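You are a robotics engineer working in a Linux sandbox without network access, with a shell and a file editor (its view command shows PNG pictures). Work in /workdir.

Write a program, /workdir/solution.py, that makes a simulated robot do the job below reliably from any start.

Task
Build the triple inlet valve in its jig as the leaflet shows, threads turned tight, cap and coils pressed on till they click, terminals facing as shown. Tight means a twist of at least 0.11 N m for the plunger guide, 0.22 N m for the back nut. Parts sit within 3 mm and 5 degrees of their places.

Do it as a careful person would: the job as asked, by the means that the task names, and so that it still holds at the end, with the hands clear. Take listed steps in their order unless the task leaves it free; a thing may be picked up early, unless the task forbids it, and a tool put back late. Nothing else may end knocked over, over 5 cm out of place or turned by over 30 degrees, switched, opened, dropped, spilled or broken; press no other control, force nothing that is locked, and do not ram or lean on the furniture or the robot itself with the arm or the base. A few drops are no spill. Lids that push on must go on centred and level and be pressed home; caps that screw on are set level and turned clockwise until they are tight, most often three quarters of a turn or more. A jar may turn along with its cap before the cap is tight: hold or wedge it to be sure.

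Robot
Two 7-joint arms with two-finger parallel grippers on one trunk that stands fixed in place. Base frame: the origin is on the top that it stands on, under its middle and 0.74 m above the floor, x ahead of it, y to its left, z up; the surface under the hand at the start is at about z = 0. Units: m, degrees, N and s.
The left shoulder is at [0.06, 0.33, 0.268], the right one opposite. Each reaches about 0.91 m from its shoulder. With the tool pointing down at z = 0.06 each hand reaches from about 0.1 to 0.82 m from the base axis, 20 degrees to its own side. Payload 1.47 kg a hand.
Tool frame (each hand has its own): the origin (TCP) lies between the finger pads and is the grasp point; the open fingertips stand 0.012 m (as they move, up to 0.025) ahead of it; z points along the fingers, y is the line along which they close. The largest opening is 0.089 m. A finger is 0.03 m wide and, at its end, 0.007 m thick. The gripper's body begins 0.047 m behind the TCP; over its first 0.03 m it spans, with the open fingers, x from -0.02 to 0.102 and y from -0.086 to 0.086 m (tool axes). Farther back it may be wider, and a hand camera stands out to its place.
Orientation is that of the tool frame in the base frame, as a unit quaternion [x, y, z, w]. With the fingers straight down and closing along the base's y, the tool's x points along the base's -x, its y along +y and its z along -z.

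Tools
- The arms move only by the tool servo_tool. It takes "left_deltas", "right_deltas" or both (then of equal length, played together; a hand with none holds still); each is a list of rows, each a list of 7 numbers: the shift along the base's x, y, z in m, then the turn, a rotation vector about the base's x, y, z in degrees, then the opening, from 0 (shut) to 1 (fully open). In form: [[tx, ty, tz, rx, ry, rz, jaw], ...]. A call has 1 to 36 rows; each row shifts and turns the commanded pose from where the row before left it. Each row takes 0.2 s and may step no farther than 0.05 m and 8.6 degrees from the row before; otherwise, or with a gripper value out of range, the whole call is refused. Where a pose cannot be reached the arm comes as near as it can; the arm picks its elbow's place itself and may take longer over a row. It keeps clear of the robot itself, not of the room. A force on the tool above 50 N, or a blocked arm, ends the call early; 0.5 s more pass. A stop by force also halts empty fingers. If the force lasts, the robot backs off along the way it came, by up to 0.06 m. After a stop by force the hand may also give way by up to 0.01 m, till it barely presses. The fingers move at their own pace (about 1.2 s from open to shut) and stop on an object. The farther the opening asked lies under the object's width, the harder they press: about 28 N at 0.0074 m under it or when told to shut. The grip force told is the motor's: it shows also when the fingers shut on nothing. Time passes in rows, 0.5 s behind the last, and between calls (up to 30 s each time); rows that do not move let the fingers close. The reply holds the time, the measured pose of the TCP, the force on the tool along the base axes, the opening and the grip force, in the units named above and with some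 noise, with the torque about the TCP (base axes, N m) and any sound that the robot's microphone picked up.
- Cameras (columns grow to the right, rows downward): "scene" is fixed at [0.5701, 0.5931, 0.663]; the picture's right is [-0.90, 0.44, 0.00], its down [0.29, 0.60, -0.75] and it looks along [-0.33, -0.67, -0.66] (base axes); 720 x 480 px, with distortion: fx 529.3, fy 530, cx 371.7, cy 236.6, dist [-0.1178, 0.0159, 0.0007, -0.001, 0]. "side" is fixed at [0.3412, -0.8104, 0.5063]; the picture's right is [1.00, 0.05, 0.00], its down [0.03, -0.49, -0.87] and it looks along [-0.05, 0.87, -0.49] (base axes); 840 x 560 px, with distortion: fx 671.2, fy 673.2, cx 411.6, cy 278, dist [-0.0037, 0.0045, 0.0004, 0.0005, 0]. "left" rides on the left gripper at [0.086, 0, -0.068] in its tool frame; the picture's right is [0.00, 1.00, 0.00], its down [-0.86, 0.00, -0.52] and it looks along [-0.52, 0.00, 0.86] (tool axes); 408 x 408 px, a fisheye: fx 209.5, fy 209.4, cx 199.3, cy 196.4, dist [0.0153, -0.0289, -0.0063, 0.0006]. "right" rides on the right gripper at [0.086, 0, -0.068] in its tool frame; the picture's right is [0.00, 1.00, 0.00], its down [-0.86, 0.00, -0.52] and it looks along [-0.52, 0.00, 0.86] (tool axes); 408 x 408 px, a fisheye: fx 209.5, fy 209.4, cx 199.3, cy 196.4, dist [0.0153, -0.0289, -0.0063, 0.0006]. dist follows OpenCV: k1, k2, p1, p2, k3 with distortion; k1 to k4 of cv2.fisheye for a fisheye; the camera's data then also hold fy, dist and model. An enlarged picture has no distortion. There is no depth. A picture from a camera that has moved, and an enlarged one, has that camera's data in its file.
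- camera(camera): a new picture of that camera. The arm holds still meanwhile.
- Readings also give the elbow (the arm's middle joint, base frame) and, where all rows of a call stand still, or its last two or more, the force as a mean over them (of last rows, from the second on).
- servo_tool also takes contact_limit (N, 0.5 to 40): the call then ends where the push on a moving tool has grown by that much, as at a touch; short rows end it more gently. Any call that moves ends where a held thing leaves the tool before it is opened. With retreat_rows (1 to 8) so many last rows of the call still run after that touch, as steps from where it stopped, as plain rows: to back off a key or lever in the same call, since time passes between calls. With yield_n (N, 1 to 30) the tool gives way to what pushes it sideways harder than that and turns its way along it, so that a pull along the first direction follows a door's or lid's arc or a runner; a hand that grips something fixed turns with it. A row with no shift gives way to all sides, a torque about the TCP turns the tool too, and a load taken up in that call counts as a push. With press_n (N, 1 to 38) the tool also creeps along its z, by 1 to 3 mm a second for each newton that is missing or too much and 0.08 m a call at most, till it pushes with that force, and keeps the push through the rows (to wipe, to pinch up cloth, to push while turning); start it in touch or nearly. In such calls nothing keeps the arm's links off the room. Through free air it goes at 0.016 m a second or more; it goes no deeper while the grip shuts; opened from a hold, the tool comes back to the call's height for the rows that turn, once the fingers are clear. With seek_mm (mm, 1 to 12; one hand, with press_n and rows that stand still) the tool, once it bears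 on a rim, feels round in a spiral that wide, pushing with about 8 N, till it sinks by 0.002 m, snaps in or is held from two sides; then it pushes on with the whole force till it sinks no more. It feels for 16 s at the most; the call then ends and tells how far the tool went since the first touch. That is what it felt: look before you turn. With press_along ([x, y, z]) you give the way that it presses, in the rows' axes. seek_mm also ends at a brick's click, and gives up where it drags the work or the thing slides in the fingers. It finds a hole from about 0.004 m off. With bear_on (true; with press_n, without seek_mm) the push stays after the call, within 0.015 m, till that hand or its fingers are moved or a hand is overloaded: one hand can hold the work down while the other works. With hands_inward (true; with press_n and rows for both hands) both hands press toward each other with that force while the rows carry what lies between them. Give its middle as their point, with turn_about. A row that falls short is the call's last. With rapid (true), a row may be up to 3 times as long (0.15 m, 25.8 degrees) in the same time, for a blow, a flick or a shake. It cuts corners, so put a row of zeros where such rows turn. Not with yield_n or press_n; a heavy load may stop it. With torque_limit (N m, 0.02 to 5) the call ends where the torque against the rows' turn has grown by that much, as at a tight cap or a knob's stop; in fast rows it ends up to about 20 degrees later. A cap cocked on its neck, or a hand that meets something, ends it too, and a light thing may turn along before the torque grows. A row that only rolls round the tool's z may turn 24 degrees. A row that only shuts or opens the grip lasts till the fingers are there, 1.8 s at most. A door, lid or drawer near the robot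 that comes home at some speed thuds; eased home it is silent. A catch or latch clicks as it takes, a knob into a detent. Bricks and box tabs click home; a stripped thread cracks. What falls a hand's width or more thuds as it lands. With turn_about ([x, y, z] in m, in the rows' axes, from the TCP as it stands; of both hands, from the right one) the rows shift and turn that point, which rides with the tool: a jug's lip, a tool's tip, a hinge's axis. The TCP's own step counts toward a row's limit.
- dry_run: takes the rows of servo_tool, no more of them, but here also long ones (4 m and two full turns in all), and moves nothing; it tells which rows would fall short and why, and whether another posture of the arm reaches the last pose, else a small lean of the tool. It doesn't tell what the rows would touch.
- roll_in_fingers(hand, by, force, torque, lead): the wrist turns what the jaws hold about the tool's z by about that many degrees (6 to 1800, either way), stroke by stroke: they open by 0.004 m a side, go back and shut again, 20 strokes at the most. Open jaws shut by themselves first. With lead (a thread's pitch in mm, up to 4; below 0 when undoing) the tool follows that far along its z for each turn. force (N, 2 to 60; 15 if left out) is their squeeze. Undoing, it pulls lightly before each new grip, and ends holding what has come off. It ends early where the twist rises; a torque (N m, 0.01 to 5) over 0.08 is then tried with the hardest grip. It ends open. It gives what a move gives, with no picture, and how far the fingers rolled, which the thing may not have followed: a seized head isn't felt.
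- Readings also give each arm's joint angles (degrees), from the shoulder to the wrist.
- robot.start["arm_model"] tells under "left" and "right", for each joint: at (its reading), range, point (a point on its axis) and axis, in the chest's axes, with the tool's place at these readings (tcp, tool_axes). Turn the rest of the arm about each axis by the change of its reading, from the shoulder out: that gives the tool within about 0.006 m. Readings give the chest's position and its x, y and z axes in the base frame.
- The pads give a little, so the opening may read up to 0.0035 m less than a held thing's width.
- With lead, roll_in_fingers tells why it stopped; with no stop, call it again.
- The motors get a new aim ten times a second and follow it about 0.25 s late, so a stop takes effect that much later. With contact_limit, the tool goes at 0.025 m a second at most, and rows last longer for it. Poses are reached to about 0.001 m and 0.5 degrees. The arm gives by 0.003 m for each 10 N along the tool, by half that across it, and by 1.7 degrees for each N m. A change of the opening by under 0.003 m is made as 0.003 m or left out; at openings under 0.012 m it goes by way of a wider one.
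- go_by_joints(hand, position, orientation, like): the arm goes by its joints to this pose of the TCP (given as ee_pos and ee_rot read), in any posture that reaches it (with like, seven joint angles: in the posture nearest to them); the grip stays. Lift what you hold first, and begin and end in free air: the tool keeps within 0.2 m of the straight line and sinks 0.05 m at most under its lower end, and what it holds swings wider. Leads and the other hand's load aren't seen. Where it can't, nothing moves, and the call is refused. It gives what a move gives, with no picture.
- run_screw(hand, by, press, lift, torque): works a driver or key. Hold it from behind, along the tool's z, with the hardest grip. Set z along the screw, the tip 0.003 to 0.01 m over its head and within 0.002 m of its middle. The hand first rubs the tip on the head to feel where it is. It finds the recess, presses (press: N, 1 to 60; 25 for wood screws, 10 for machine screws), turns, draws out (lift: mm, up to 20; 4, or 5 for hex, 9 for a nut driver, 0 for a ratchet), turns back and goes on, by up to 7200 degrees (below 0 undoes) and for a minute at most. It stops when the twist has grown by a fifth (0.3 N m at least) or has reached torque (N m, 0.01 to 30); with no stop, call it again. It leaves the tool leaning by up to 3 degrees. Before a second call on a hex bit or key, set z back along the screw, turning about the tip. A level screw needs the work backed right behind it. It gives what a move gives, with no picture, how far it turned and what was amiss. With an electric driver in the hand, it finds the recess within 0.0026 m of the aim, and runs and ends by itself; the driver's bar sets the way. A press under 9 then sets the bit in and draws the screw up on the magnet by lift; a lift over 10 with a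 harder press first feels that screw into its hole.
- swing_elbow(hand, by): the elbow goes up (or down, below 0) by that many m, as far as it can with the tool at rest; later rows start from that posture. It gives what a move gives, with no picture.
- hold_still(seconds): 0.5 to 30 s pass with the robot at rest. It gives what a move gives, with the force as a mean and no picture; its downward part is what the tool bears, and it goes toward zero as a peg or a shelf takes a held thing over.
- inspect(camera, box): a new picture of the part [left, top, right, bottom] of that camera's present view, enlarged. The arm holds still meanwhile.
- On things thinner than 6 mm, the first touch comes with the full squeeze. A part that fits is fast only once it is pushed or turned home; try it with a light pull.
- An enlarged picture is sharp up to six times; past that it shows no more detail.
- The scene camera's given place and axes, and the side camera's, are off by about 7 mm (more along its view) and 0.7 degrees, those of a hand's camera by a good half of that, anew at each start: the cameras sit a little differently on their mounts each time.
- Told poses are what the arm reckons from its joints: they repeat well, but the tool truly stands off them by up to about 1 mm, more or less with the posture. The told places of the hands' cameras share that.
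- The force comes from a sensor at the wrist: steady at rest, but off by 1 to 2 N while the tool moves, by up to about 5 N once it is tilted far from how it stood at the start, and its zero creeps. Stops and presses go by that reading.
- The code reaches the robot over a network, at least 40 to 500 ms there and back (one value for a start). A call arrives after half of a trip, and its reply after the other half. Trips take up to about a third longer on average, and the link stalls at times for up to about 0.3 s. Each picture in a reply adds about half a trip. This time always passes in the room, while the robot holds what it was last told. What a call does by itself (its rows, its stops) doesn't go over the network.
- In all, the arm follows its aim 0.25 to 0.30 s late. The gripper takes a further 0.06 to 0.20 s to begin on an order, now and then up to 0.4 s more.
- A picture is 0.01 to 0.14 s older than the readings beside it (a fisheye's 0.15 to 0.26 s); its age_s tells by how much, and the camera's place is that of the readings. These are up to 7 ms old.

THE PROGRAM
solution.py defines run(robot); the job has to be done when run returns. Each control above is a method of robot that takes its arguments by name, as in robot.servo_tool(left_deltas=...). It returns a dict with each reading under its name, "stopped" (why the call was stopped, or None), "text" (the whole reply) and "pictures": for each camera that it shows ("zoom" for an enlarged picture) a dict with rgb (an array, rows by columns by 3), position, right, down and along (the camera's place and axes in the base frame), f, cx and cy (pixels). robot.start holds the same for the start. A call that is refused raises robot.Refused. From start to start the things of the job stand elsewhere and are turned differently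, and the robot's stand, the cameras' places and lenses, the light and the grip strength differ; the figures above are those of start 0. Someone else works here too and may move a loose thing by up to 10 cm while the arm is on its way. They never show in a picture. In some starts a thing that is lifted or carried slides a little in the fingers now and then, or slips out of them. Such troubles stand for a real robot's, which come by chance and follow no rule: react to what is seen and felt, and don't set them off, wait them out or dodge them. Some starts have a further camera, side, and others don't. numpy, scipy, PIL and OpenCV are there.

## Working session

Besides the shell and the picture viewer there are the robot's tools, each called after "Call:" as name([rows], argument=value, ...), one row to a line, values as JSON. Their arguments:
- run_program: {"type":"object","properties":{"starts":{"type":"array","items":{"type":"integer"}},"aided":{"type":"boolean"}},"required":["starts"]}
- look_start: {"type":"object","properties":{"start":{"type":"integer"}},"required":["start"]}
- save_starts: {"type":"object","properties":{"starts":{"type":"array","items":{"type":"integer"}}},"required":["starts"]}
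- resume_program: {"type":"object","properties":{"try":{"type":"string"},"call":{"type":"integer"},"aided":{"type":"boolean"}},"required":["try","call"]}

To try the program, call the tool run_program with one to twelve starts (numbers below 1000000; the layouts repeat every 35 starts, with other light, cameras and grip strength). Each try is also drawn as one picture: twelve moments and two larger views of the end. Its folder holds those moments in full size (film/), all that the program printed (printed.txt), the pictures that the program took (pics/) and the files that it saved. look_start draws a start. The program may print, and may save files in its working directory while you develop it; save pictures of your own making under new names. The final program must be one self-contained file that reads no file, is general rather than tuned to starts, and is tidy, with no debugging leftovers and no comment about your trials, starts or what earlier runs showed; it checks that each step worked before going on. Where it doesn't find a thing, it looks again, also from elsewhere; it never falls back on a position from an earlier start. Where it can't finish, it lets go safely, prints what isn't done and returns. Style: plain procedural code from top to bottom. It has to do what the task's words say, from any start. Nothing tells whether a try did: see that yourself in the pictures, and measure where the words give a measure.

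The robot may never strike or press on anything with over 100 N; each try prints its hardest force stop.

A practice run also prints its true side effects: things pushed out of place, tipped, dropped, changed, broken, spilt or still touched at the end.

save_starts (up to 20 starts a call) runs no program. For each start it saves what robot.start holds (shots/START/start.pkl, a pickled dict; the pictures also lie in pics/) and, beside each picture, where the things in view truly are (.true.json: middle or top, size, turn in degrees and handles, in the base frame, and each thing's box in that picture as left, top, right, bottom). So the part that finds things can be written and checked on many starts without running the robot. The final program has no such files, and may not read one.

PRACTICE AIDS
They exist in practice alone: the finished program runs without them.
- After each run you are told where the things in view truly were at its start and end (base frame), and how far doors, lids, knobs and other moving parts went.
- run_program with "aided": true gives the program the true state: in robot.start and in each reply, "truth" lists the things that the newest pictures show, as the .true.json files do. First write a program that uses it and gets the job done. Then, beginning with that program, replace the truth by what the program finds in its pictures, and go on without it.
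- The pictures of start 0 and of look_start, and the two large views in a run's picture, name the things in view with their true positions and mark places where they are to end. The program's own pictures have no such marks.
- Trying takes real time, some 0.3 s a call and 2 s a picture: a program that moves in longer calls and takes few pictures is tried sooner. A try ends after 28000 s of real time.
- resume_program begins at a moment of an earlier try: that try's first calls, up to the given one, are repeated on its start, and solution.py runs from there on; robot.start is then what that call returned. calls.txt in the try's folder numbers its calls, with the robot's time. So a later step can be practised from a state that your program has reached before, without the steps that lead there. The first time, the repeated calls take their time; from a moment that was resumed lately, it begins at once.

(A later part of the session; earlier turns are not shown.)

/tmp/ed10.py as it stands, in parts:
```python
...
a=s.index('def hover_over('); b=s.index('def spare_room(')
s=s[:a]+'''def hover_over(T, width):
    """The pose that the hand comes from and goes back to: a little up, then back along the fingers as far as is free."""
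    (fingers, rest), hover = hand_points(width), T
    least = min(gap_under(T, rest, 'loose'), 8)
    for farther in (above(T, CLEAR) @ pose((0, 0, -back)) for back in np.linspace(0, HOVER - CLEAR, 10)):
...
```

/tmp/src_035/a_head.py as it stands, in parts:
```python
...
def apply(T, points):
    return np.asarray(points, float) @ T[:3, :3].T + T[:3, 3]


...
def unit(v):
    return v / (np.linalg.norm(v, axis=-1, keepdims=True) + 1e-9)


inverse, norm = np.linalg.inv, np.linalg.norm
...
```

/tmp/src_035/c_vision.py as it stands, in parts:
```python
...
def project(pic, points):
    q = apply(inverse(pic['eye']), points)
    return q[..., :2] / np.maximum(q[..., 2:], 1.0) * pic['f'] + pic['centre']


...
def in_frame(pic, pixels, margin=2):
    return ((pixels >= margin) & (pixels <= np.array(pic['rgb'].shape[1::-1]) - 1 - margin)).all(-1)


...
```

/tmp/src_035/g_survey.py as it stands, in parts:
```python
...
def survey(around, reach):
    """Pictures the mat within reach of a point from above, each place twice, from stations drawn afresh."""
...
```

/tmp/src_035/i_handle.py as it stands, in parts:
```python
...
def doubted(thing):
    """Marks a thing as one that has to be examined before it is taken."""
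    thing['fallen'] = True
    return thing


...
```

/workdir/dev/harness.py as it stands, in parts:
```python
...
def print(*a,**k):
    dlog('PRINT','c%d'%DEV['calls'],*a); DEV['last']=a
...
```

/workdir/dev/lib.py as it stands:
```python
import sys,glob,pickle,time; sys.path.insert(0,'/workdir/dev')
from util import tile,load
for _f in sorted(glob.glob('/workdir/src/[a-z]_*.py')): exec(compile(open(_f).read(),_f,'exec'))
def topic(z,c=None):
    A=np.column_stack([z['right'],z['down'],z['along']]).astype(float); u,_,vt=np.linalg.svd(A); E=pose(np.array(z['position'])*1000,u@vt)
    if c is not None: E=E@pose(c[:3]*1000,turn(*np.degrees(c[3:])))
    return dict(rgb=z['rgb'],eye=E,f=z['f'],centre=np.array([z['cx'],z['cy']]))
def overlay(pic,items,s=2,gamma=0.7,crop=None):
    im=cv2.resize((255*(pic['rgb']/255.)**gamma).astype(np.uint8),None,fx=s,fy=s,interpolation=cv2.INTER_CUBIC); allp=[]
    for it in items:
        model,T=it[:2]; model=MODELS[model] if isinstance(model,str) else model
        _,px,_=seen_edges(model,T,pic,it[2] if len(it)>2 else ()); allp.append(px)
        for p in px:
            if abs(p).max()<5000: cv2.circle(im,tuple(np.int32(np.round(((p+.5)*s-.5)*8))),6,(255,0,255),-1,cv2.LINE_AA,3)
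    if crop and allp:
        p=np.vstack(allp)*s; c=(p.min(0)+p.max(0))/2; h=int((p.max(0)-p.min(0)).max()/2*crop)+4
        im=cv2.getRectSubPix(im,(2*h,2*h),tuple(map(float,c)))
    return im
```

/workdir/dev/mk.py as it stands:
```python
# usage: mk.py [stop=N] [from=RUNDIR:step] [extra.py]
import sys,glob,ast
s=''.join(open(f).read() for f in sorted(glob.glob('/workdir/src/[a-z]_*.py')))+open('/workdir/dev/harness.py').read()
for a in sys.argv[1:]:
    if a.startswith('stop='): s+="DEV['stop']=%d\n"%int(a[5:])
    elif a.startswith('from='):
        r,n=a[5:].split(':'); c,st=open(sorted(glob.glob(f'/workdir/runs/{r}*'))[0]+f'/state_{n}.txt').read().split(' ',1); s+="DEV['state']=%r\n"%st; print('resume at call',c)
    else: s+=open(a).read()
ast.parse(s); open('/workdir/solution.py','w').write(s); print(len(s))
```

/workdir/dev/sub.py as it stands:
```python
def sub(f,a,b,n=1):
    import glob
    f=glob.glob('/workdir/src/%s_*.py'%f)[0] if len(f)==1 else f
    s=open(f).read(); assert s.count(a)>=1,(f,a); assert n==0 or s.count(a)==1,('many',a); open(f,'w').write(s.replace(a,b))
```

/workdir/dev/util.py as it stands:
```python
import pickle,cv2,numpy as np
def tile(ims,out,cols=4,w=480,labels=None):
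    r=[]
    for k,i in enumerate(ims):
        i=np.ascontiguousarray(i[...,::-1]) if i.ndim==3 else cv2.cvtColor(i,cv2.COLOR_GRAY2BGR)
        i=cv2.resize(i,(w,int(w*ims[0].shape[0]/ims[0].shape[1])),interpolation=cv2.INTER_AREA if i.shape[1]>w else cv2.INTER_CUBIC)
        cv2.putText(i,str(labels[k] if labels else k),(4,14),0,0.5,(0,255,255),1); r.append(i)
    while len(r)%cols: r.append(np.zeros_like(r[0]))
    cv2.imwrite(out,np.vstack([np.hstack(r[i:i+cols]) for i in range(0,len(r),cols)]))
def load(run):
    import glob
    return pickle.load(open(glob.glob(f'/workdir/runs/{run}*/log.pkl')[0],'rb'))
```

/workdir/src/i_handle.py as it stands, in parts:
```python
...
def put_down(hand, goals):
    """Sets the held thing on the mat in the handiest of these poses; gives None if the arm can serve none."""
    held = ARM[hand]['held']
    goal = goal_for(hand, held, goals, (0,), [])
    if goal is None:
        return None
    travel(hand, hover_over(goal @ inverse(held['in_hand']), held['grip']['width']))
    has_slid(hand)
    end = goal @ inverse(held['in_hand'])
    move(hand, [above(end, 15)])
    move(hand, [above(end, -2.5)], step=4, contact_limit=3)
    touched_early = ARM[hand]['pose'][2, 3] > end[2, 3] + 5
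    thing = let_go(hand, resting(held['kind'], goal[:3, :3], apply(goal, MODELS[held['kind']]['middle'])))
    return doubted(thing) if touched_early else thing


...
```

Call:
run_program(starts=[7,12,13,14,17,18,20,22], aided=true)

```text
start 7: the program ran to its end; ended at 1923 s after 1177 calls; force stops 0; side effects: none; picture: runs/035_start7/film.png
truly, at the start (base frame, m): triple valve body middle [0.147, 0.019, 0.031], turned 69.0 degrees; valve diaphragm middle [0.394, 0.218, 0.007], turned 144.0 degrees; valve plunger middle [0.095, 0.143, 0.015], turned -129.0 degrees; valve diaphragm middle [0.239, 0.106, 0.007], turned 72.0 degrees; valve plunger middle [0.31, 0.185, 0.015], turned 151.0 degrees; valve diaphragm middle [0.198, -0.109, 0.007], turned 106.0 degrees; valve plunger middle [-0.012, 0.202, 0.015], turned 86.0 degrees; valve bracket middle [0.265, -0.37, 0.005], turned -57.0 degrees; flow limiter middle [0.299, -0.122, 0.006], turned 156.0 degrees; basket filter middle [0.113, -0.136, 0.012], turned 173.0 degrees; plunger guide middle [0.284, 0.323, 0.015], turned -130.0 degrees; valve coil middle [0.177, -0.222, 0.013], turned -169.0 degrees; plunger guide middle [0.165, 0.164, 0.015], turned -50.0 degrees; valve coil middle [0.256, -0.212, 0.013], turned 130.0 degrees; plunger guide middle [0.067, 0.232, 0.015], turned 22.0 degrees; valve coil middle [0.321, -0.178, 0.013], turned 178.0 degrees
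truly, at the end (base frame, m): triple valve body middle [0.333, 0.0, 0.039], turned -90.0 degrees; valve diaphragm middle [0.306, 0.05, 0.051], turned 111.0 degrees; valve plunger middle [0.305, 0.0, 0.065], turned -159.0 degrees; valve diaphragm middle [0.306, -0.05, 0.051], turned 59.0 degrees; valve plunger middle [0.306, -0.05, 0.065], turned 118.0 degrees; valve diaphragm middle [0.305, 0.0, 0.051], turned 122.0 degrees; valve bracket middle [0.361, 0.001, 0.05], turned 90.0 degrees; flow limiter middle [0.36, 0.0, 0.05], turned 130.0 degrees; basket filter middle [0.36, 0.0, 0.067], turned -146.0 degrees; plunger guide middle [0.305, 0.0, 0.066], turned -73.0 degrees; valve coil middle [0.299, 0.05, 0.073], turned -90.0 degrees; plunger guide middle [0.305, -0.05, 0.066], turned -84.0 degrees; valve coil middle [0.299, 0.0, 0.073], turned -91.0 degrees; plunger guide middle [0.305, 0.05, 0.066], turned 57.0 degrees; valve coil middle [0.299, -0.05, 0.073], turned -90.0 degrees; back nut middle [0.36, 0.0, 0.058], turned 150.0 degrees
The valve is built.

start 12: the program ran to its end; ended at 2119 s after 1182 calls; force stops 0; side effects: none; picture: runs/035_start12/film.png
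truly, at the start (base frame, m): triple valve body middle [0.222, -0.247, 0.031], turned 59.0 degrees; valve diaphragm middle [0.372, 0.026, 0.007], turned -35.0 degrees; valve plunger middle [0.187, -0.105, 0.015], turned -135.0 degrees; valve diaphragm middle [0.366, 0.109, 0.007], turned -95.0 degrees; valve diaphragm middle [0.073, -0.21, 0.007], turned -161.0 degrees; valve plunger middle [0.299, -0.106, 0.004], turned 92.0 degrees; valve bracket middle [0.446, -0.344, 0.005], turned -137.0 degrees; flow limiter middle [0.201, -0.534, 0.006], turned 111.0 degrees; basket filter middle [0.258, -0.359, 0.012], turned 117.0 degrees; plunger guide middle [0.224, 0.218, 0.015], turned -78.0 degrees; valve coil middle [0.153, -0.546, 0.013], turned 8.0 degrees; plunger guide middle [0.131, -0.031, 0.015], turned -6.0 degrees; valve coil middle [0.356, -0.46, 0.013], turned -151.0 degrees; plunger guide middle [0.266, -0.039, 0.015], turned 9.0 degrees; valve coil middle [0.206, -0.38, 0.013], turned -79.0 degrees; back nut middle [0.478, -0.251, 0.005], turned 92.0 degrees
truly, at the end (base frame, m): triple valve body middle [0.383, -0.15, 0.039], turned -90.0 degrees; valve diaphragm middle [0.355, -0.199, 0.051], turned -68.0 degrees; valve plunger middle [0.356, -0.149, 0.065], turned -168.0 degrees; valve diaphragm middle [0.356, -0.149, 0.051], turned -138.0 degrees; valve diaphragm middle [0.356, -0.099, 0.051], turned -117.0 degrees; valve plunger middle [0.356, -0.199, 0.065], turned 25.0 degrees; valve bracket middle [0.411, -0.15, 0.05], turned -91.0 degrees; flow limiter middle [0.41, -0.149, 0.05], turned -174.0 degrees; basket filter middle [0.41, -0.149, 0.067], turned 146.0 degrees; plunger guide middle [0.355, -0.1, 0.066], turned 53.0 degrees;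 valve coil middle [0.349, -0.1, 0.073], turned -90.0 degrees; plunger guide middle [0.355, -0.15, 0.066], turned 17.0 degrees; valve coil middle [0.349, -0.149, 0.073], turned -90.0 degrees; plunger guide middle [0.355, -0.2, 0.066], turned 19.0 degrees; valve coil middle [0.348, -0.2, 0.073], turned -90.0 degrees; back nut middle [0.41, -0.15, 0.058], turned 63.0 degrees
The valve is built.

start 13: the program ran to its end; ended at 2044 s after 1161 calls; force stops 0; side effects: none; picture: runs/035_start13/film.png
truly, at the start (base frame, m): triple valve body middle [0.266, -0.037, 0.031], turned -164.0 degrees; valve diaphragm middle [0.382, 0.126, 0.007], turned 166.0 degrees; valve plunger middle [0.433, 0.138, 0.015], turned -106.0 degrees; valve diaphragm middle [0.105, 0.166, 0.007], turned -131.0 degrees; valve plunger middle [0.472, 0.024, 0.015], turned 136.0 degrees; valve diaphragm middle [0.337, 0.297, 0.007], turned 81.0 degrees; valve plunger middle [0.189, 0.122, 0.015], turned -58.0 degrees; valve bracket middle [0.479, -0.379, 0.005], turned -66.0 degrees; flow limiter middle [0.089, -0.217, 0.006], turned -68.0 degrees; basket filter middle [0.167, -0.375, 0.012], turned 159.0 degrees; plunger guide middle [0.456, 0.181, 0.015], turned 11.0 degrees; valve coil middle [0.424, -0.192, 0.013], turned 161.0 degrees; plunger guide middle [0.042, 0.182, 0.015], turned -119.0 degrees; valve coil middle [0.314, -0.204, 0.013], turned -42.0 degrees; plunger guide middle [0.122, -0.107, 0.015], turned -180.0 degrees; valve coil middle [0.277, -0.272, 0.013], turned -48.0 degrees
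truly, at the end (base frame, m): triple valve body middle [0.382, -0.05, 0.039], turned -90.0 degrees; valve diaphragm middle [0.355, -0.1, 0.051], turned 137.0 degrees; valve plunger middle [0.356, -0.05, 0.065], turned -91.0 degrees; valve diaphragm middle [0.355, -0.05, 0.051], turned -145.0 degrees; valve plunger middle [0.355, -0.1, 0.065], turned 140.0 degrees; valve diaphragm middle [0.356, 0.0, 0.051], turned 36.0 degrees; valve plunger middle [0.356, 0.0, 0.065], turned -88.0 degrees; valve bracket middle [0.41, -0.049, 0.05], turned 89.0 degrees; flow limiter middle [0.41, -0.049, 0.05], turned -75.0 degrees; basket filter middle [0.41, -0.05, 0.067], turned 110.0 degrees; plunger guide middle [0.355, -0.049, 0.066], turned 11.0 degrees; valve coil middle [0.348, -0.099, 0.073], turned -90.0 degrees; plunger guide middle [0.355, 0.001, 0.066], turned 61.0 degrees; valve coil middle [0.349, -0.049, 0.073], turned -90.0 degrees; plunger guide middle [0.355, -0.099, 0.066], turned 93.0 degrees; valve coil middle [0.349, 0.001, 0.073], turned -90.0 degrees
The valve is built.

start 14: the program ran to its end; ended at 2133 s after 1353 calls; force stops 0; side effects: none; picture: runs/035_start14/film.png
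truly, at the start (base frame, m): triple valve body middle [0.061, 0.133, 0.031], turned 93.0 degrees; valve diaphragm middle [0.504, 0.239, 0.007], turned -109.0 degrees; valve plunger middle [0.189, 0.249, 0.015], turned -143.0 degrees; valve diaphragm middle [0.256, 0.045, 0.007], turned 3.0 degrees; valve plunger middle [0.291, 0.154, 0.015], turned -79.0 degrees; valve diaphragm middle [0.172, 0.361, 0.007], turned -59.0 degrees; valve plunger middle [0.269, 0.096, 0.015], turned 75.0 degrees; valve bracket middle [0.373, -0.116, 0.005], turned 98.0 degrees; flow limiter middle [0.355, -0.33, 0.006], turned 28.0 degrees; basket filter middle [0.304, -0.109, 0.012], turned 96.0 degrees; plunger guide middle [0.349, 0.202, 0.015], turned 128.0 degrees; valve coil middle [0.204, 0.035, 0.013], turned -147.0 degrees; plunger guide middle [0.221, 0.418, 0.015], turned 135.0 degrees; valve coil middle [0.442, -0.355, 0.013], turned 154.0 degrees; plunger guide middle [0.217, 0.132, 0.015], turned 147.0 degrees; valve coil middle [0.354, -0.198, 0.013], turned -106.0 degrees
truly, at the end (base frame, m): triple valve body middle [0.382, 0.05, 0.039], turned -90.0 degrees; valve diaphragm middle [0.355, 0.05, 0.051], turned -155.0 degrees; valve plunger middle [0.355, 0.1, 0.065], turned -113.0 degrees; valve diaphragm middle [0.355, 0.0, 0.051], turned 25.0 degrees; valve plunger middle [0.355, 0.05, 0.065], turned -95.0 degrees; valve diaphragm middle [0.355, 0.1, 0.051], turned -164.0 degrees; valve plunger middle [0.355, 0.0, 0.065], turned 74.0 degrees; valve bracket middle [0.41, 0.05, 0.05], turned 90.0 degrees; flow limiter middle [0.41, 0.051, 0.05], turned 77.0 degrees; basket filter middle [0.41, 0.051, 0.067], turned 109.0 degrees; plunger guide middle [0.355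, 0.0, 0.066], turned 79.0 degrees; valve coil middle [0.348, 0.0, 0.073], turned -90.0 degrees; plunger guide middle [0.355, 0.1, 0.066], turned -100.0 degrees; valve coil middle [0.349, 0.1, 0.073], turned -90.0 degrees; plunger guide middle [0.355, 0.05, 0.066], turned 74.0 degrees; valve coil middle [0.348, 0.05, 0.073], turned -90.0 degrees
The valve is built.

start 17: the program ran to its end; ended at 1989 s after 1181 calls; force stops 0; side effects: none; picture: runs/035_start17/film.png
truly, at the start (base frame, m): triple valve body middle [0.46, 0.068, 0.031], turned -116.0 degrees; valve diaphragm middle [0.266, 0.124, 0.007], turned 5.0 degrees; valve plunger middle [0.395, 0.285, 0.015], turned 105.0 degrees; valve diaphragm middle [0.35, 0.338, 0.007], turned 81.0 degrees; valve plunger middle [0.493, 0.183, 0.015], turned -52.0 degrees; valve diaphragm middle [0.545, 0.134, 0.007], turned 70.0 degrees; valve plunger middle [0.328, -0.142, 0.015], turned 168.0 degrees; valve bracket middle [-0.016, 0.117, 0.005], turned -5.0 degrees; flow limiter middle [0.225, -0.205, 0.006], turned -154.0 degrees; basket filter middle [0.285, -0.271, 0.012], turned -141.0 degrees; plunger guide middle [0.609, 0.21, 0.015], turned 31.0 degrees; valve coil middle [0.157, -0.349, 0.013], turned 135.0 degrees; plunger guide middle [0.103, 0.179, 0.015], turned 141.0 degrees; valve coil middle [0.023, -0.101, 0.013], turned -144.0 degrees; plunger guide middle [0.436, 0.351, 0.015], turned 59.0 degrees; valve coil middle [-0.087, -0.14, 0.013], turned -10.0 degrees
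truly, at the end (base frame, m): triple valve body middle [0.306, -0.022, 0.039], turned -135.0 degrees; valve diaphragm middle [0.251, -0.038, 0.051], turned -7.0 degrees; valve plunger middle [0.322, 0.033, 0.065], turned 60.0 degrees; valve diaphragm middle [0.322, 0.033, 0.051], turned 35.0 degrees; valve plunger middle [0.287, -0.003, 0.065], turned -84.0 degrees; valve diaphragm middle [0.287, -0.003, 0.051], turned 99.0 degrees; valve plunger middle [0.252, -0.038, 0.065], turned -156.0 degrees; valve bracket middle [0.326, -0.042, 0.05], turned -135.0 degrees; flow limiter middle [0.326, -0.042, 0.05], turned -139.0 degrees; basket filter middle [0.326, -0.042, 0.067], turned -142.0 degrees; plunger guide middle [0.321, 0.032, 0.066], turned 166.0 degrees; valve coil middle [0.282, 0.002, 0.073], turned -134.0 degrees; plunger guide middle [0.251, -0.039, 0.066], turned 60.0 degrees; valve coil middle [0.246, -0.034, 0.073], turned -134.0 degrees; plunger guide middle [0.286, -0.003, 0.066], turned 169.0 degrees; valve coil middle [0.317, 0.037, 0.073], turned -136.0 degrees
The valve is built.

start 18: the program ran to its end; ended at 2441 s after 1254 calls; force stops 0; side effects: none; picture: runs/035_start18/film.png
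truly, at the start (base frame, m): triple valve body middle [0.272, -0.172, 0.031], turned -90.0 degrees; valve diaphragm middle [0.271, 0.262, 0.007], turned -44.0 degrees; valve plunger middle [0.203, -0.085, 0.015], turned -5.0 degrees; valve diaphragm middle [0.078, 0.15, 0.007], turned 172.0 degrees; valve plunger middle [0.066, -0.148, 0.015], turned -66.0 degrees; valve diaphragm middle [0.071, 0.069, 0.007], turned -116.0 degrees; valve plunger middle [0.259, -0.061, 0.015], turned -117.0 degrees; valve bracket middle [0.494, -0.16, 0.005], turned -75.0 degrees; flow limiter middle [0.433, -0.028, 0.006], turned 151.0 degrees; basket filter middle [0.516, -0.3, 0.012], turned -177.0 degrees; plunger guide middle [0.248, 0.18, 0.015], turned 164.0 degrees; valve coil middle [0.108, -0.205, 0.013], turned -22.0 degrees; plunger guide middle [0.399, 0.024, 0.015], turned 9.0 degrees; valve coil middle [0.09, -0.431, 0.013], turned 127.0 degrees; plunger guide middle [0.317, -0.04, 0.015], turned -57.0 degrees; valve coil middle [0.386, -0.403, 0.013], turned 53.0 degrees
truly, at the end (base frame, m): triple valve body middle [0.382, -0.15, 0.039], turned -91.0 degrees; valve diaphragm middle [0.355, -0.15, 0.051], turned -15.0 degrees; valve plunger middle [0.355, -0.15, 0.065], turned -34.0 degrees; valve diaphragm middle [0.356, -0.1, 0.051], turned 163.0 degrees; valve plunger middle [0.356, -0.1, 0.065], turned -111.0 degrees; valve diaphragm middle [0.355, -0.199, 0.051], turned -179.0 degrees; valve plunger middle [0.355, -0.2, 0.065], turned -147.0 degrees; valve bracket middle [0.41, -0.15, 0.05], turned -90.0 degrees; flow limiter middle [0.41, -0.151, 0.05], turned 99.0 degrees; basket filter middle [0.41, -0.15, 0.067], turned -94.0 degrees; plunger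 guide middle [0.356, -0.1, 0.066], turned 91.0 degrees; valve coil middle [0.348, -0.2, 0.073], turned -90.0 degrees; plunger guide middle [0.355, -0.15, 0.066], turned 74.0 degrees; valve coil middle [0.349, -0.1, 0.073], turned -90.0 degrees; plunger guide middle [0.355, -0.2, 0.066], turned 27.0 degrees; valve coil middle [0.349, -0.15, 0.073], turned -90.0 degrees
The valve is built.

start 20: the program ran to its end; ended at 1776 s after 1058 calls; force stops 0; side effects: none; picture: runs/035_start20/film.png
truly, at the start (base frame, m): triple valve body middle [0.216, 0.048, 0.031], turned -154.0 degrees; valve diaphragm middle [0.335, 0.275, 0.007], turned -4.0 degrees; valve plunger middle [0.378, 0.067, 0.021], turned -134.0 degrees; valve diaphragm middle [0.103, 0.157, 0.007], turned -25.0 degrees; valve plunger middle [0.399, 0.139, 0.021], turned -33.0 degrees; valve diaphragm middle [0.223, 0.43, 0.007], turned 89.0 degrees; valve plunger middle [0.201, 0.211, 0.015], turned -12.0 degrees; valve bracket middle [0.412, -0.064, 0.005], turned -125.0 degrees; flow limiter middle [0.241, 0.18, 0.006], turned -84.0 degrees; basket filter middle [0.358, -0.152, 0.012], turned 113.0 degrees; plunger guide middle [0.458, 0.149, 0.015], turned 75.0 degrees; valve coil middle [0.136, -0.091, 0.013], turned -131.0 degrees; plunger guide middle [0.167, 0.483, 0.015], turned 100.0 degrees; valve coil middle [0.185, -0.295, 0.013], turned -6.0 degrees; plunger guide middle [0.391, 0.49, 0.015], turned -82.0 degrees; valve coil middle [0.058, -0.113, 0.013], turned -39.0 degrees
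truly, at the end (base frame, m): triple valve body middle [0.383, 0.1, 0.039], turned -90.0 degrees; valve diaphragm middle [0.354, 0.05, 0.051], turned -35.0 degrees; valve plunger middle [0.355, 0.101, 0.065], turned -101.0 degrees; valve diaphragm middle [0.355, 0.1, 0.051], turned 7.0 degrees; valve plunger middle [0.355, 0.151, 0.065], turned -32.0 degrees; valve diaphragm middle [0.355, 0.15, 0.051], turned 14.0 degrees; valve plunger middle [0.354, 0.05, 0.065], turned -26.0 degrees; valve bracket middle [0.41, 0.099, 0.049], turned -91.0 degrees; flow limiter middle [0.41, 0.1, 0.05], turned -71.0 degrees; basket filter middle [0.41, 0.1, 0.067], turned 137.0 degrees; plunger guide middle [0.355, 0.05, 0.066], turned 85.0 degrees; valve coil middle [0.348, 0.05, 0.073], turned -91.0 degrees; plunger guide middle [0.355, 0.15, 0.066], turned 87.0 degrees; valve coil middle [0.349, 0.15, 0.073], turned -90.0 degrees; plunger guide middle [0.355, 0.1, 0.066], turned 96.0 degrees; valve coil middle [0.349, 0.1, 0.073], turned -89.0 degrees
The valve is built.

start 22: the program ran to its end; ended at 1958 s after 1232 calls; force stops 0; side effects: none; picture: runs/035_start22/film.png
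truly, at the start (base frame, m): triple valve body middle [0.156, -0.044, 0.031], turned -87.0 degrees; valve diaphragm middle [0.251, 0.007, 0.007], turned 102.0 degrees; valve plunger middle [0.183, 0.182, 0.015], turned 115.0 degrees; valve diaphragm middle [0.335, 0.155, 0.007], turned -48.0 degrees; valve plunger middle [0.385, -0.019, 0.021], turned -99.0 degrees; valve diaphragm middle [0.385, 0.214, 0.007], turned -160.0 degrees; valve plunger middle [0.273, 0.048, 0.015], turned -158.0 degrees; valve bracket middle [0.417, -0.189, 0.005], turned -37.0 degrees; flow limiter middle [0.334, -0.175, 0.006], turned -84.0 degrees; basket filter middle [0.216, -0.365, 0.012], turned -159.0 degrees; plunger guide middle [0.427, 0.277, 0.015], turned -32.0 degrees; valve coil middle [0.077, -0.209, 0.013], turned -75.0 degrees; plunger guide middle [0.184, 0.361, 0.015], turned -85.0 degrees; valve coil middle [0.437, -0.291, 0.013], turned 167.0 degrees; plunger guide middle [0.064, 0.1, 0.015], turned -42.0 degrees; valve coil middle [0.198, -0.154, 0.013], turned 111.0 degrees
truly, at the end (base frame, m): triple valve body middle [0.382, 0.0, 0.039], turned -90.0 degrees; valve diaphragm middle [0.355, -0.05, 0.051], turned 91.0 degrees; valve plunger middle [0.355, 0.05, 0.065], turned 104.0 degrees; valve diaphragm middle [0.355, 0.0, 0.051], turned -67.0 degrees; valve diaphragm middle [0.355, 0.05, 0.051], turned 156.0 degrees; valve plunger middle [0.355, -0.05, 0.065], turned -172.0 degrees; valve bracket middle [0.41, 0.001, 0.05], turned 90.0 degrees; flow limiter middle [0.41, 0.0, 0.05], turned -80.0 degrees; basket filter middle [0.41, 0.001, 0.067], turned -83.0 degrees; plunger guide middle [0.355, -0.05, 0.066], turned 54.0 degrees; valve coil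 middle [0.348, 0.05, 0.073], turned -90.0 degrees; plunger guide middle [0.355, 0.05, 0.066], turned 136.0 degrees; valve coil middle [0.348, 0.0, 0.073], turned -89.0 degrees; plunger guide middle [0.355, 0.0, 0.066], turned -52.0 degrees; valve coil middle [0.348, -0.05, 0.073], turned -90.0 degrees; back nut middle [0.41, 0.0, 0.058], turned -53.0 degrees
The valve is built.
```

```bash
cd /workdir; cat > dev/rep2.sh <<'E'
# short report: only the unusual
for d in /workdir/runs/$1*; do echo "== $(basename $d) $(grep -E '^END' $d/log.txt)"; grep -E '^(SLID|PRINT|WRONG|EXAM|SEAT.*(!|none|score 0\.[0-4]))|seek_mm|seek_=' $d/log.txt | grep -v -E '^SLID coil|^EXAM yes guide.*tilt 10[0-9] truth|survey1 |is built' | sed -E -e "s/Setback with the [a-z]*: //; s/PRINT //" -e 's/^([0-9]+) t[0-9]+ .*seek_.*/seek@\1/' | tr '\n' ' ' | cut -c1-${2:-1500}; echo; done
E
sh dev/rep2.sh 035 2500; grep -h "^SEAT" runs/03[45]*/log.txt | awk '{k=$2; s=$NF; n[k]++; if(!(k in m)||s<m[k])m[k]=s} END{for(k in n)print k,n[k],m[k]}' | tr '\n' ';'
```

```text
== 035_start12 END t2119 cpu 195 mem 440
EXAM yes plunger c240 [ 300. -105.    4.] tilt 90 truth [ 299. -106.    4.] 90 0.65 [0.41 0.36] 4s c616 the fingers did not close on the plunger. c640 survey2 10 plunger EXAM no plunger c654 [ 331. -130.   10.] tilt 90 truth [ 300. -109.    4.] 90 0.00 [0.15 0.17] 1s EXAM yes plunger c666 [ 300. -108.    4.] tilt 90 truth [ 300. -109.    4.] 90 0.67 [0.5  0.38] 4s seek@740 seek@769 seek@1103 seek@1136 

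== 035_start13 END t2044 cpu 135 mem 456
seek@253 seek@479 seek@623 seek@696 seek@731 seek@898 SLID guide [-1.1  0.1 -0.1] [-0.   1.4  0. ] 

== 035_start14 END t2132 cpu 220 mem 444
EXAM yes plunger c241 [269.  96.  15.] tilt 0 truth [269.  96.  15.] 0 0.69 [0.5  0.33] 4s EXAM yes plunger c280 [189. 249.  15.] tilt 0 truth [189. 249.  15.] 0 0.67 [0.61 0.28] 3s EXAM yes plunger c299 [291. 153.  15.] tilt 0 truth [291. 154.  15.] 0 0.72 [0.54 0.32] 3s seek@544 c562 the fingers did not close on the diaphragm. seek@595 seek@634 EXAM no guide c929 [218. 132.  15.] tilt 90 truth [208. 196.  12.] 106 0.31 [0.14 0.06] 2s c929 the guide is not where it was seen. c956 survey2 10 guide WRONG guide c1006 [427. 232.  15.] tilt 90 truth [427. 232.  12.] 106  c1076 the left hand did not arrive: it fell short. 

== 035_start17 END t1988 cpu 175 mem 438
seek@1031 EXAM yes coil c1111 [ 268. -240.   13.] tilt 0 truth [ 268. -240.   13.] 0 0.73 [0.74 0.64] 6s seek@1133 seek@1168 

== 035_start18 END t2441 cpu 160 mem 443
EXAM yes body c236 [ 272. -172.   31.] tilt 0 truth [ 272. -172.   31.] 0 0.64 [0.62 0.33] 16s SLID bracket [ 1.1  0.1 -1. ] [ 0.  -0.2 -0. ] seek@428 seek@459 c487 the fingers did not close on the diaphragm. c516 survey2 10 diaphragm EXAM yes diaphragm c531 [ 44. 213.   7.] tilt 0 truth [ 44. 213.   7.] 0 0.78 [0.61 0.3 ] 5s seek@687 WRONG guide c815 [222. -70.  15.] tilt 90 truth [223. -70.  12.] 106  SLID guide [-2.2  0.2  0.5] [-0.  -2.1  0. ] seek@962 seek@1157 

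== 035_start20 END t1776 cpu 149 mem 465
seek@458 seek@629 seek@957 seek@991 seek@1044 

== 035_start22 END t1958 cpu 104 mem 467
SLID body [-0.   0.   1.9] [ 0.   2.4 -0. ] SLID bracket [0.8 0.1 1.2] [-0. -0. -0.] seek@355 seek@412 c433 the hand did not get down to the filter. seek@536 seek@643 seek@687 seek@716 seek@745 SLID guide [ 0.8 -0.  -1.9] [0.  0.2 0. ] seek@919 seek@1066 seek@1121 

== 035_start7 END t1922 cpu 91 mem 446
seek@403 seek@627 seek@692 seek@1086 seek@1161 

limiter 16 0.54;guide 88 0.67;cap 15 0.88;nut 32 0.63;body 16 0.57;plunger 44 0.59;filter 15 0.74;bracket 16 0.74;coil 40 0.58;diaphragm 90 0.74;
```

```bash
cd /workdir; grep -h -o "HEARD .*" runs/03[45]*/log.txt | sort | uniq -c; grep -h "roll_" runs/035*/log.txt | sed -E 's/.* j -?[0-9]+ -?[0-9]+ -?[0-9]+ //; s/[0-9]+ degrees/N degrees/g' | cut -c1-200 | sort | uniq -c | sort -rn | head -12; ls shots | tr '\n' ' '; python3 - <<'E'
import json,glob
for f in sorted(glob.glob('/workdir/shots/0/pics/*scene*.true.json'))[:1]:
    d=json.load(open(f)); print([t['name'] for t in (d if isinstance(d,list) else d.get('things',d))])
E
grep -n -A2 "'stand'" src/b_shapes.py | head; ls pics dev/*.png
```

```text
     55 HEARD 'snap'
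    200 fingers rolled: 120.0 strokes: 2 
      9 fingers rolled: 1.0 strokes: 2 stopped: the twist at the wrist rose to the torque asked for 
      8 fingers rolled: 80.0 strokes: 3 stopped: the twist at the wrist rose to the torque asked for 
      4 fingers rolled: 81.0 strokes: 3 stopped: the twist at the wrist rose to the torque asked for 
      3 fingers rolled: 11.0 strokes: 2 stopped: the twist at the wrist rose to the torque asked for 
      2 fingers rolled: 82.0 strokes: 3 stopped: the twist at the wrist rose to the torque asked for 
      2 fingers rolled: 2.0 strokes: 2 stopped: the twist at the wrist rose to the torque asked for 
      1 fingers rolled: 9.0 strokes: 2 stopped: the twist at the wrist rose to the torque asked for 
      1 fingers rolled: 87.0 strokes: 3 stopped: the twist at the wrist rose to the torque asked for 
      1 fingers rolled: 101.0 strokes: 4 stopped: the twist at the wrist rose to the torque asked for 
      1 fingers rolled: 10.0 strokes: 2 stopped: the twist at the wrist rose to the torque asked for 
0 1 10 11 12 13 14 15 16 17 18 19 2 20 21 22 23 24 25 26 27 28 29 3 30 31 32 33 34 4 5 6 7 8 9 ['triple valve body', 'valve diaphragm', 'valve plunger', 'valve diaphragm', 'valve plunger', 'valve diaphragm', 'valve plunger', 'valve bracket', 'flow limiter', 'basket filter', 'plunger guide', 'valve coil', 'plunger guide', 'valve coil', 'plunger guide', 'valve coil']
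30:    'stand': [block(DARK, (-18, 18), (-60, 60), (0, 12))] + [rod(AIR, 2, 12, 4.5, 0, y) for y in (-40, 0, 40)],
31-    'body': [lathe(LIGHT, CUP_OUTLINE, 0, y) for y in CUPS] + [rod(DARK, 35.7, 36.5, 2.85, 0, y) for y in CUPS]
32-            + [block(LIGHT, (-6.9, 6.9), (-50, 50), (23.3, 33)), block(LIGHT, (0, INLET), (-7.9, 7.9), (23.3, 33)),
dev/a.png
dev/b.png

pics:
```

```bash
cd /workdir; cat > dev/leaf.py <<'E'
exec(open('/workdir/dev/lib.py').read())
ims=[]
for run in sys.argv[1:]:
    D=pickle.load(open(f'/workdir/runs/{run}/survey.pkl','rb'))
    def white(p):
        r=p['rgb'].astype(float); return ((r.min(-1)>150)&(r.max(-1)-r.min(-1)<45)).mean()*(cv2.Laplacian(cv2.cvtColor(p['rgb'],7),cv2.CV_32F).std())
    p=max([p for p in D['pics'] if p['suits']==('large',)],key=white)
    ims.append(p['rgb'])
cv2.imwrite('/workdir/dev/a.png',np.vstack([np.hstack(ims[k:k+3]) for k in range(0,len(ims),3)])[...,::-1])
E
python3 dev/leaf.py 035_start7 035_start12 035_start13 035_start14 035_start17 035_start18; ls runs/00*/pics 2>/dev/null | head -30; cat dev/sheet.py | head -20
```

```text
runs/003_start2/pics:
000_left.json
000_left.png
000_right.json
000_right.png
000_scene.json
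000_scene.png
000_side.json
000_side.png
002_scene.json
002_scene.png
003_zoom.json
003_zoom.png
004_zoom.json
004_zoom.png
005_zoom.json
005_zoom.png
006_zoom.json
006_zoom.png
007_zoom.json
007_zoom.png

runs/004_start0/pics:
000_left.json
000_left.png
000_right.json
000_right.png
000_scene.json
000_scene.png
000_side.json
import sys,cv2,numpy as np
def sheet(paths,out,cols=3,w=None):
    ims=[cv2.imread(p) for p in paths]
    ims=[i if i is not None else np.zeros((480,720,3),np.uint8) for i in ims]
    if w is None: w=ims[0].shape[1]
    h=int(ims[0].shape[0]*w/ims[0].shape[1])
    ims=[cv2.resize(i,(w,h),interpolation=cv2.INTER_AREA if i.shape[1]>w else cv2.INTER_CUBIC) for i in ims]
    for i,p in zip(ims,paths): cv2.putText(i,'/'.join(p.split('/')[-3:])[-34:],(4,14),0,0.45,(0,255,255),1)
    while len(ims)%cols: ims.append(np.zeros_like(ims[0]))
    cv2.imwrite(out,np.vstack([np.hstack(ims[i:i+cols]) for i in range(0,len(ims),cols)]))
if __name__=='__main__':
    sheet(sys.argv[4:],sys.argv[1],int(sys.argv[2]),int(sys.argv[3]))
```

View /workdir/dev/a.png

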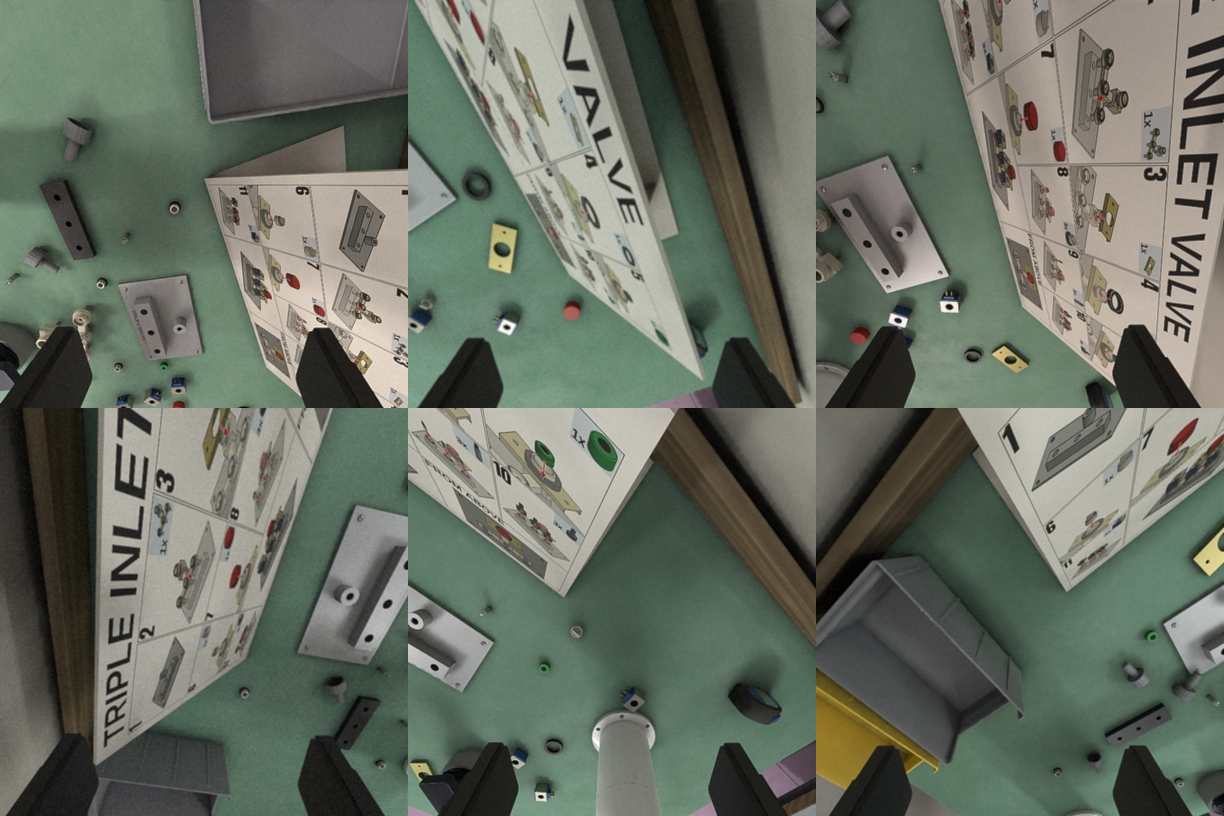

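```bash
cd /workdir; cat > dev/leaf.py <<'E'
exec(open('/workdir/dev/lib.py').read())
ims=[]
for run in sys.argv[1:]:
    D=pickle.load(open(f'/workdir/runs/{run}/survey.pkl','rb'))
    J=[t for t in D['things'] if t['kind']=='jig'][0]['pose']
    zz,yy=np.meshgrid(np.linspace(110,-15,130),np.linspace(40,-250,300),indexing='ij')
    P=apply(J,np.stack([120+zz/2.4,yy,zz],-1)); n=J[:3,:3]@unit(np.array([-2.4,0,1])); c=P[65,150]
    def q(p):
        d=p['eye'][:3,3]-c; return in_frame(p,project(p,P[40:90:5,100:220:5])).mean()**3*(unit(d)@n)*p['f']/norm(d)
    p=max(D['pics'],key=q); px=np.float32(project(p,P))
    im=cv2.remap(p['rgb'],px[...,0],px[...,1],cv2.INTER_CUBIC); cv2.putText(im,run[9:],(2,14),0,.5,(255,0,0),2); ims.append(im)
cv2.imwrite('/workdir/dev/a.png',np.vstack([np.hstack(ims[k:k+4]) for k in range(0,len(ims),4)])[...,::-1])
E
python3 dev/leaf.py $(ls runs | grep -E '^03[45]' | grep -v 034_start17) 028_start1 028_start8 028_start11 028_start30 028_start33
```

```text
(no output)
```

View /workdir/dev/a.png

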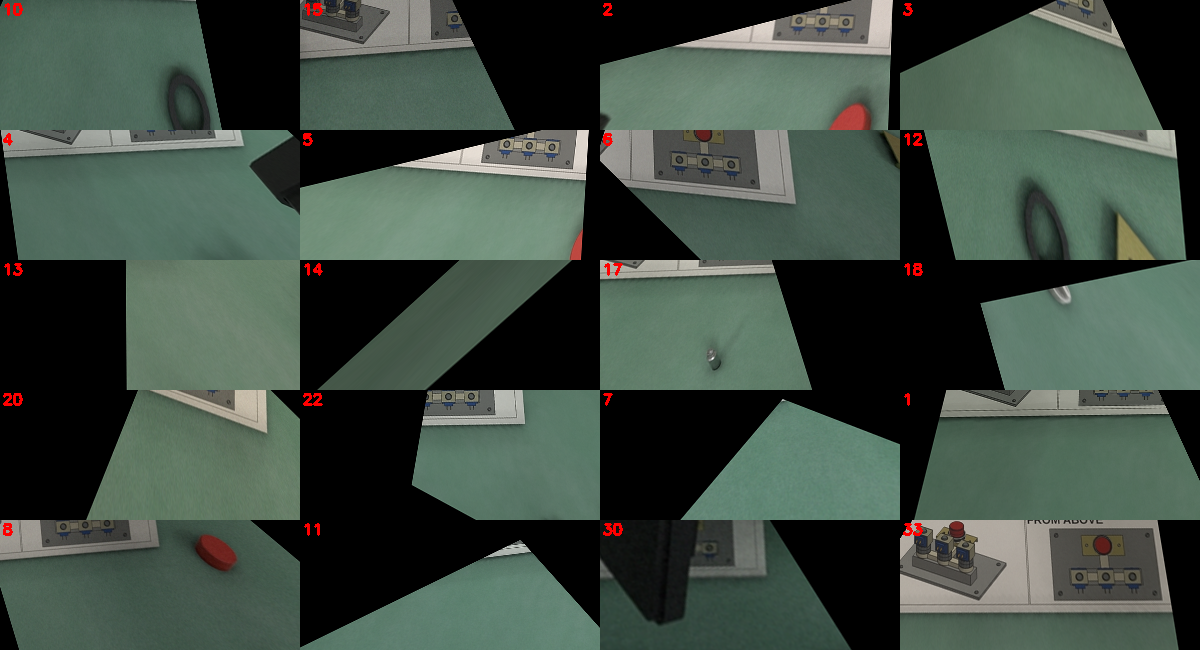

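```bash
cd /workdir; cat > /tmp/ed24.py <<'E'
exec(open('/workdir/dev/sub.py').read())
sub('i',"    return doubted(thing) if touched_early else thing\n","    return doubted(thing) if touched_early or goal[2, 2] < 0.9 else thing\n")
E
python3 /tmp/ed24.py; python3 dev/mk.py; rm -rf /tmp/src_036; cp -r src /tmp/src_036
```

```text
102679
```

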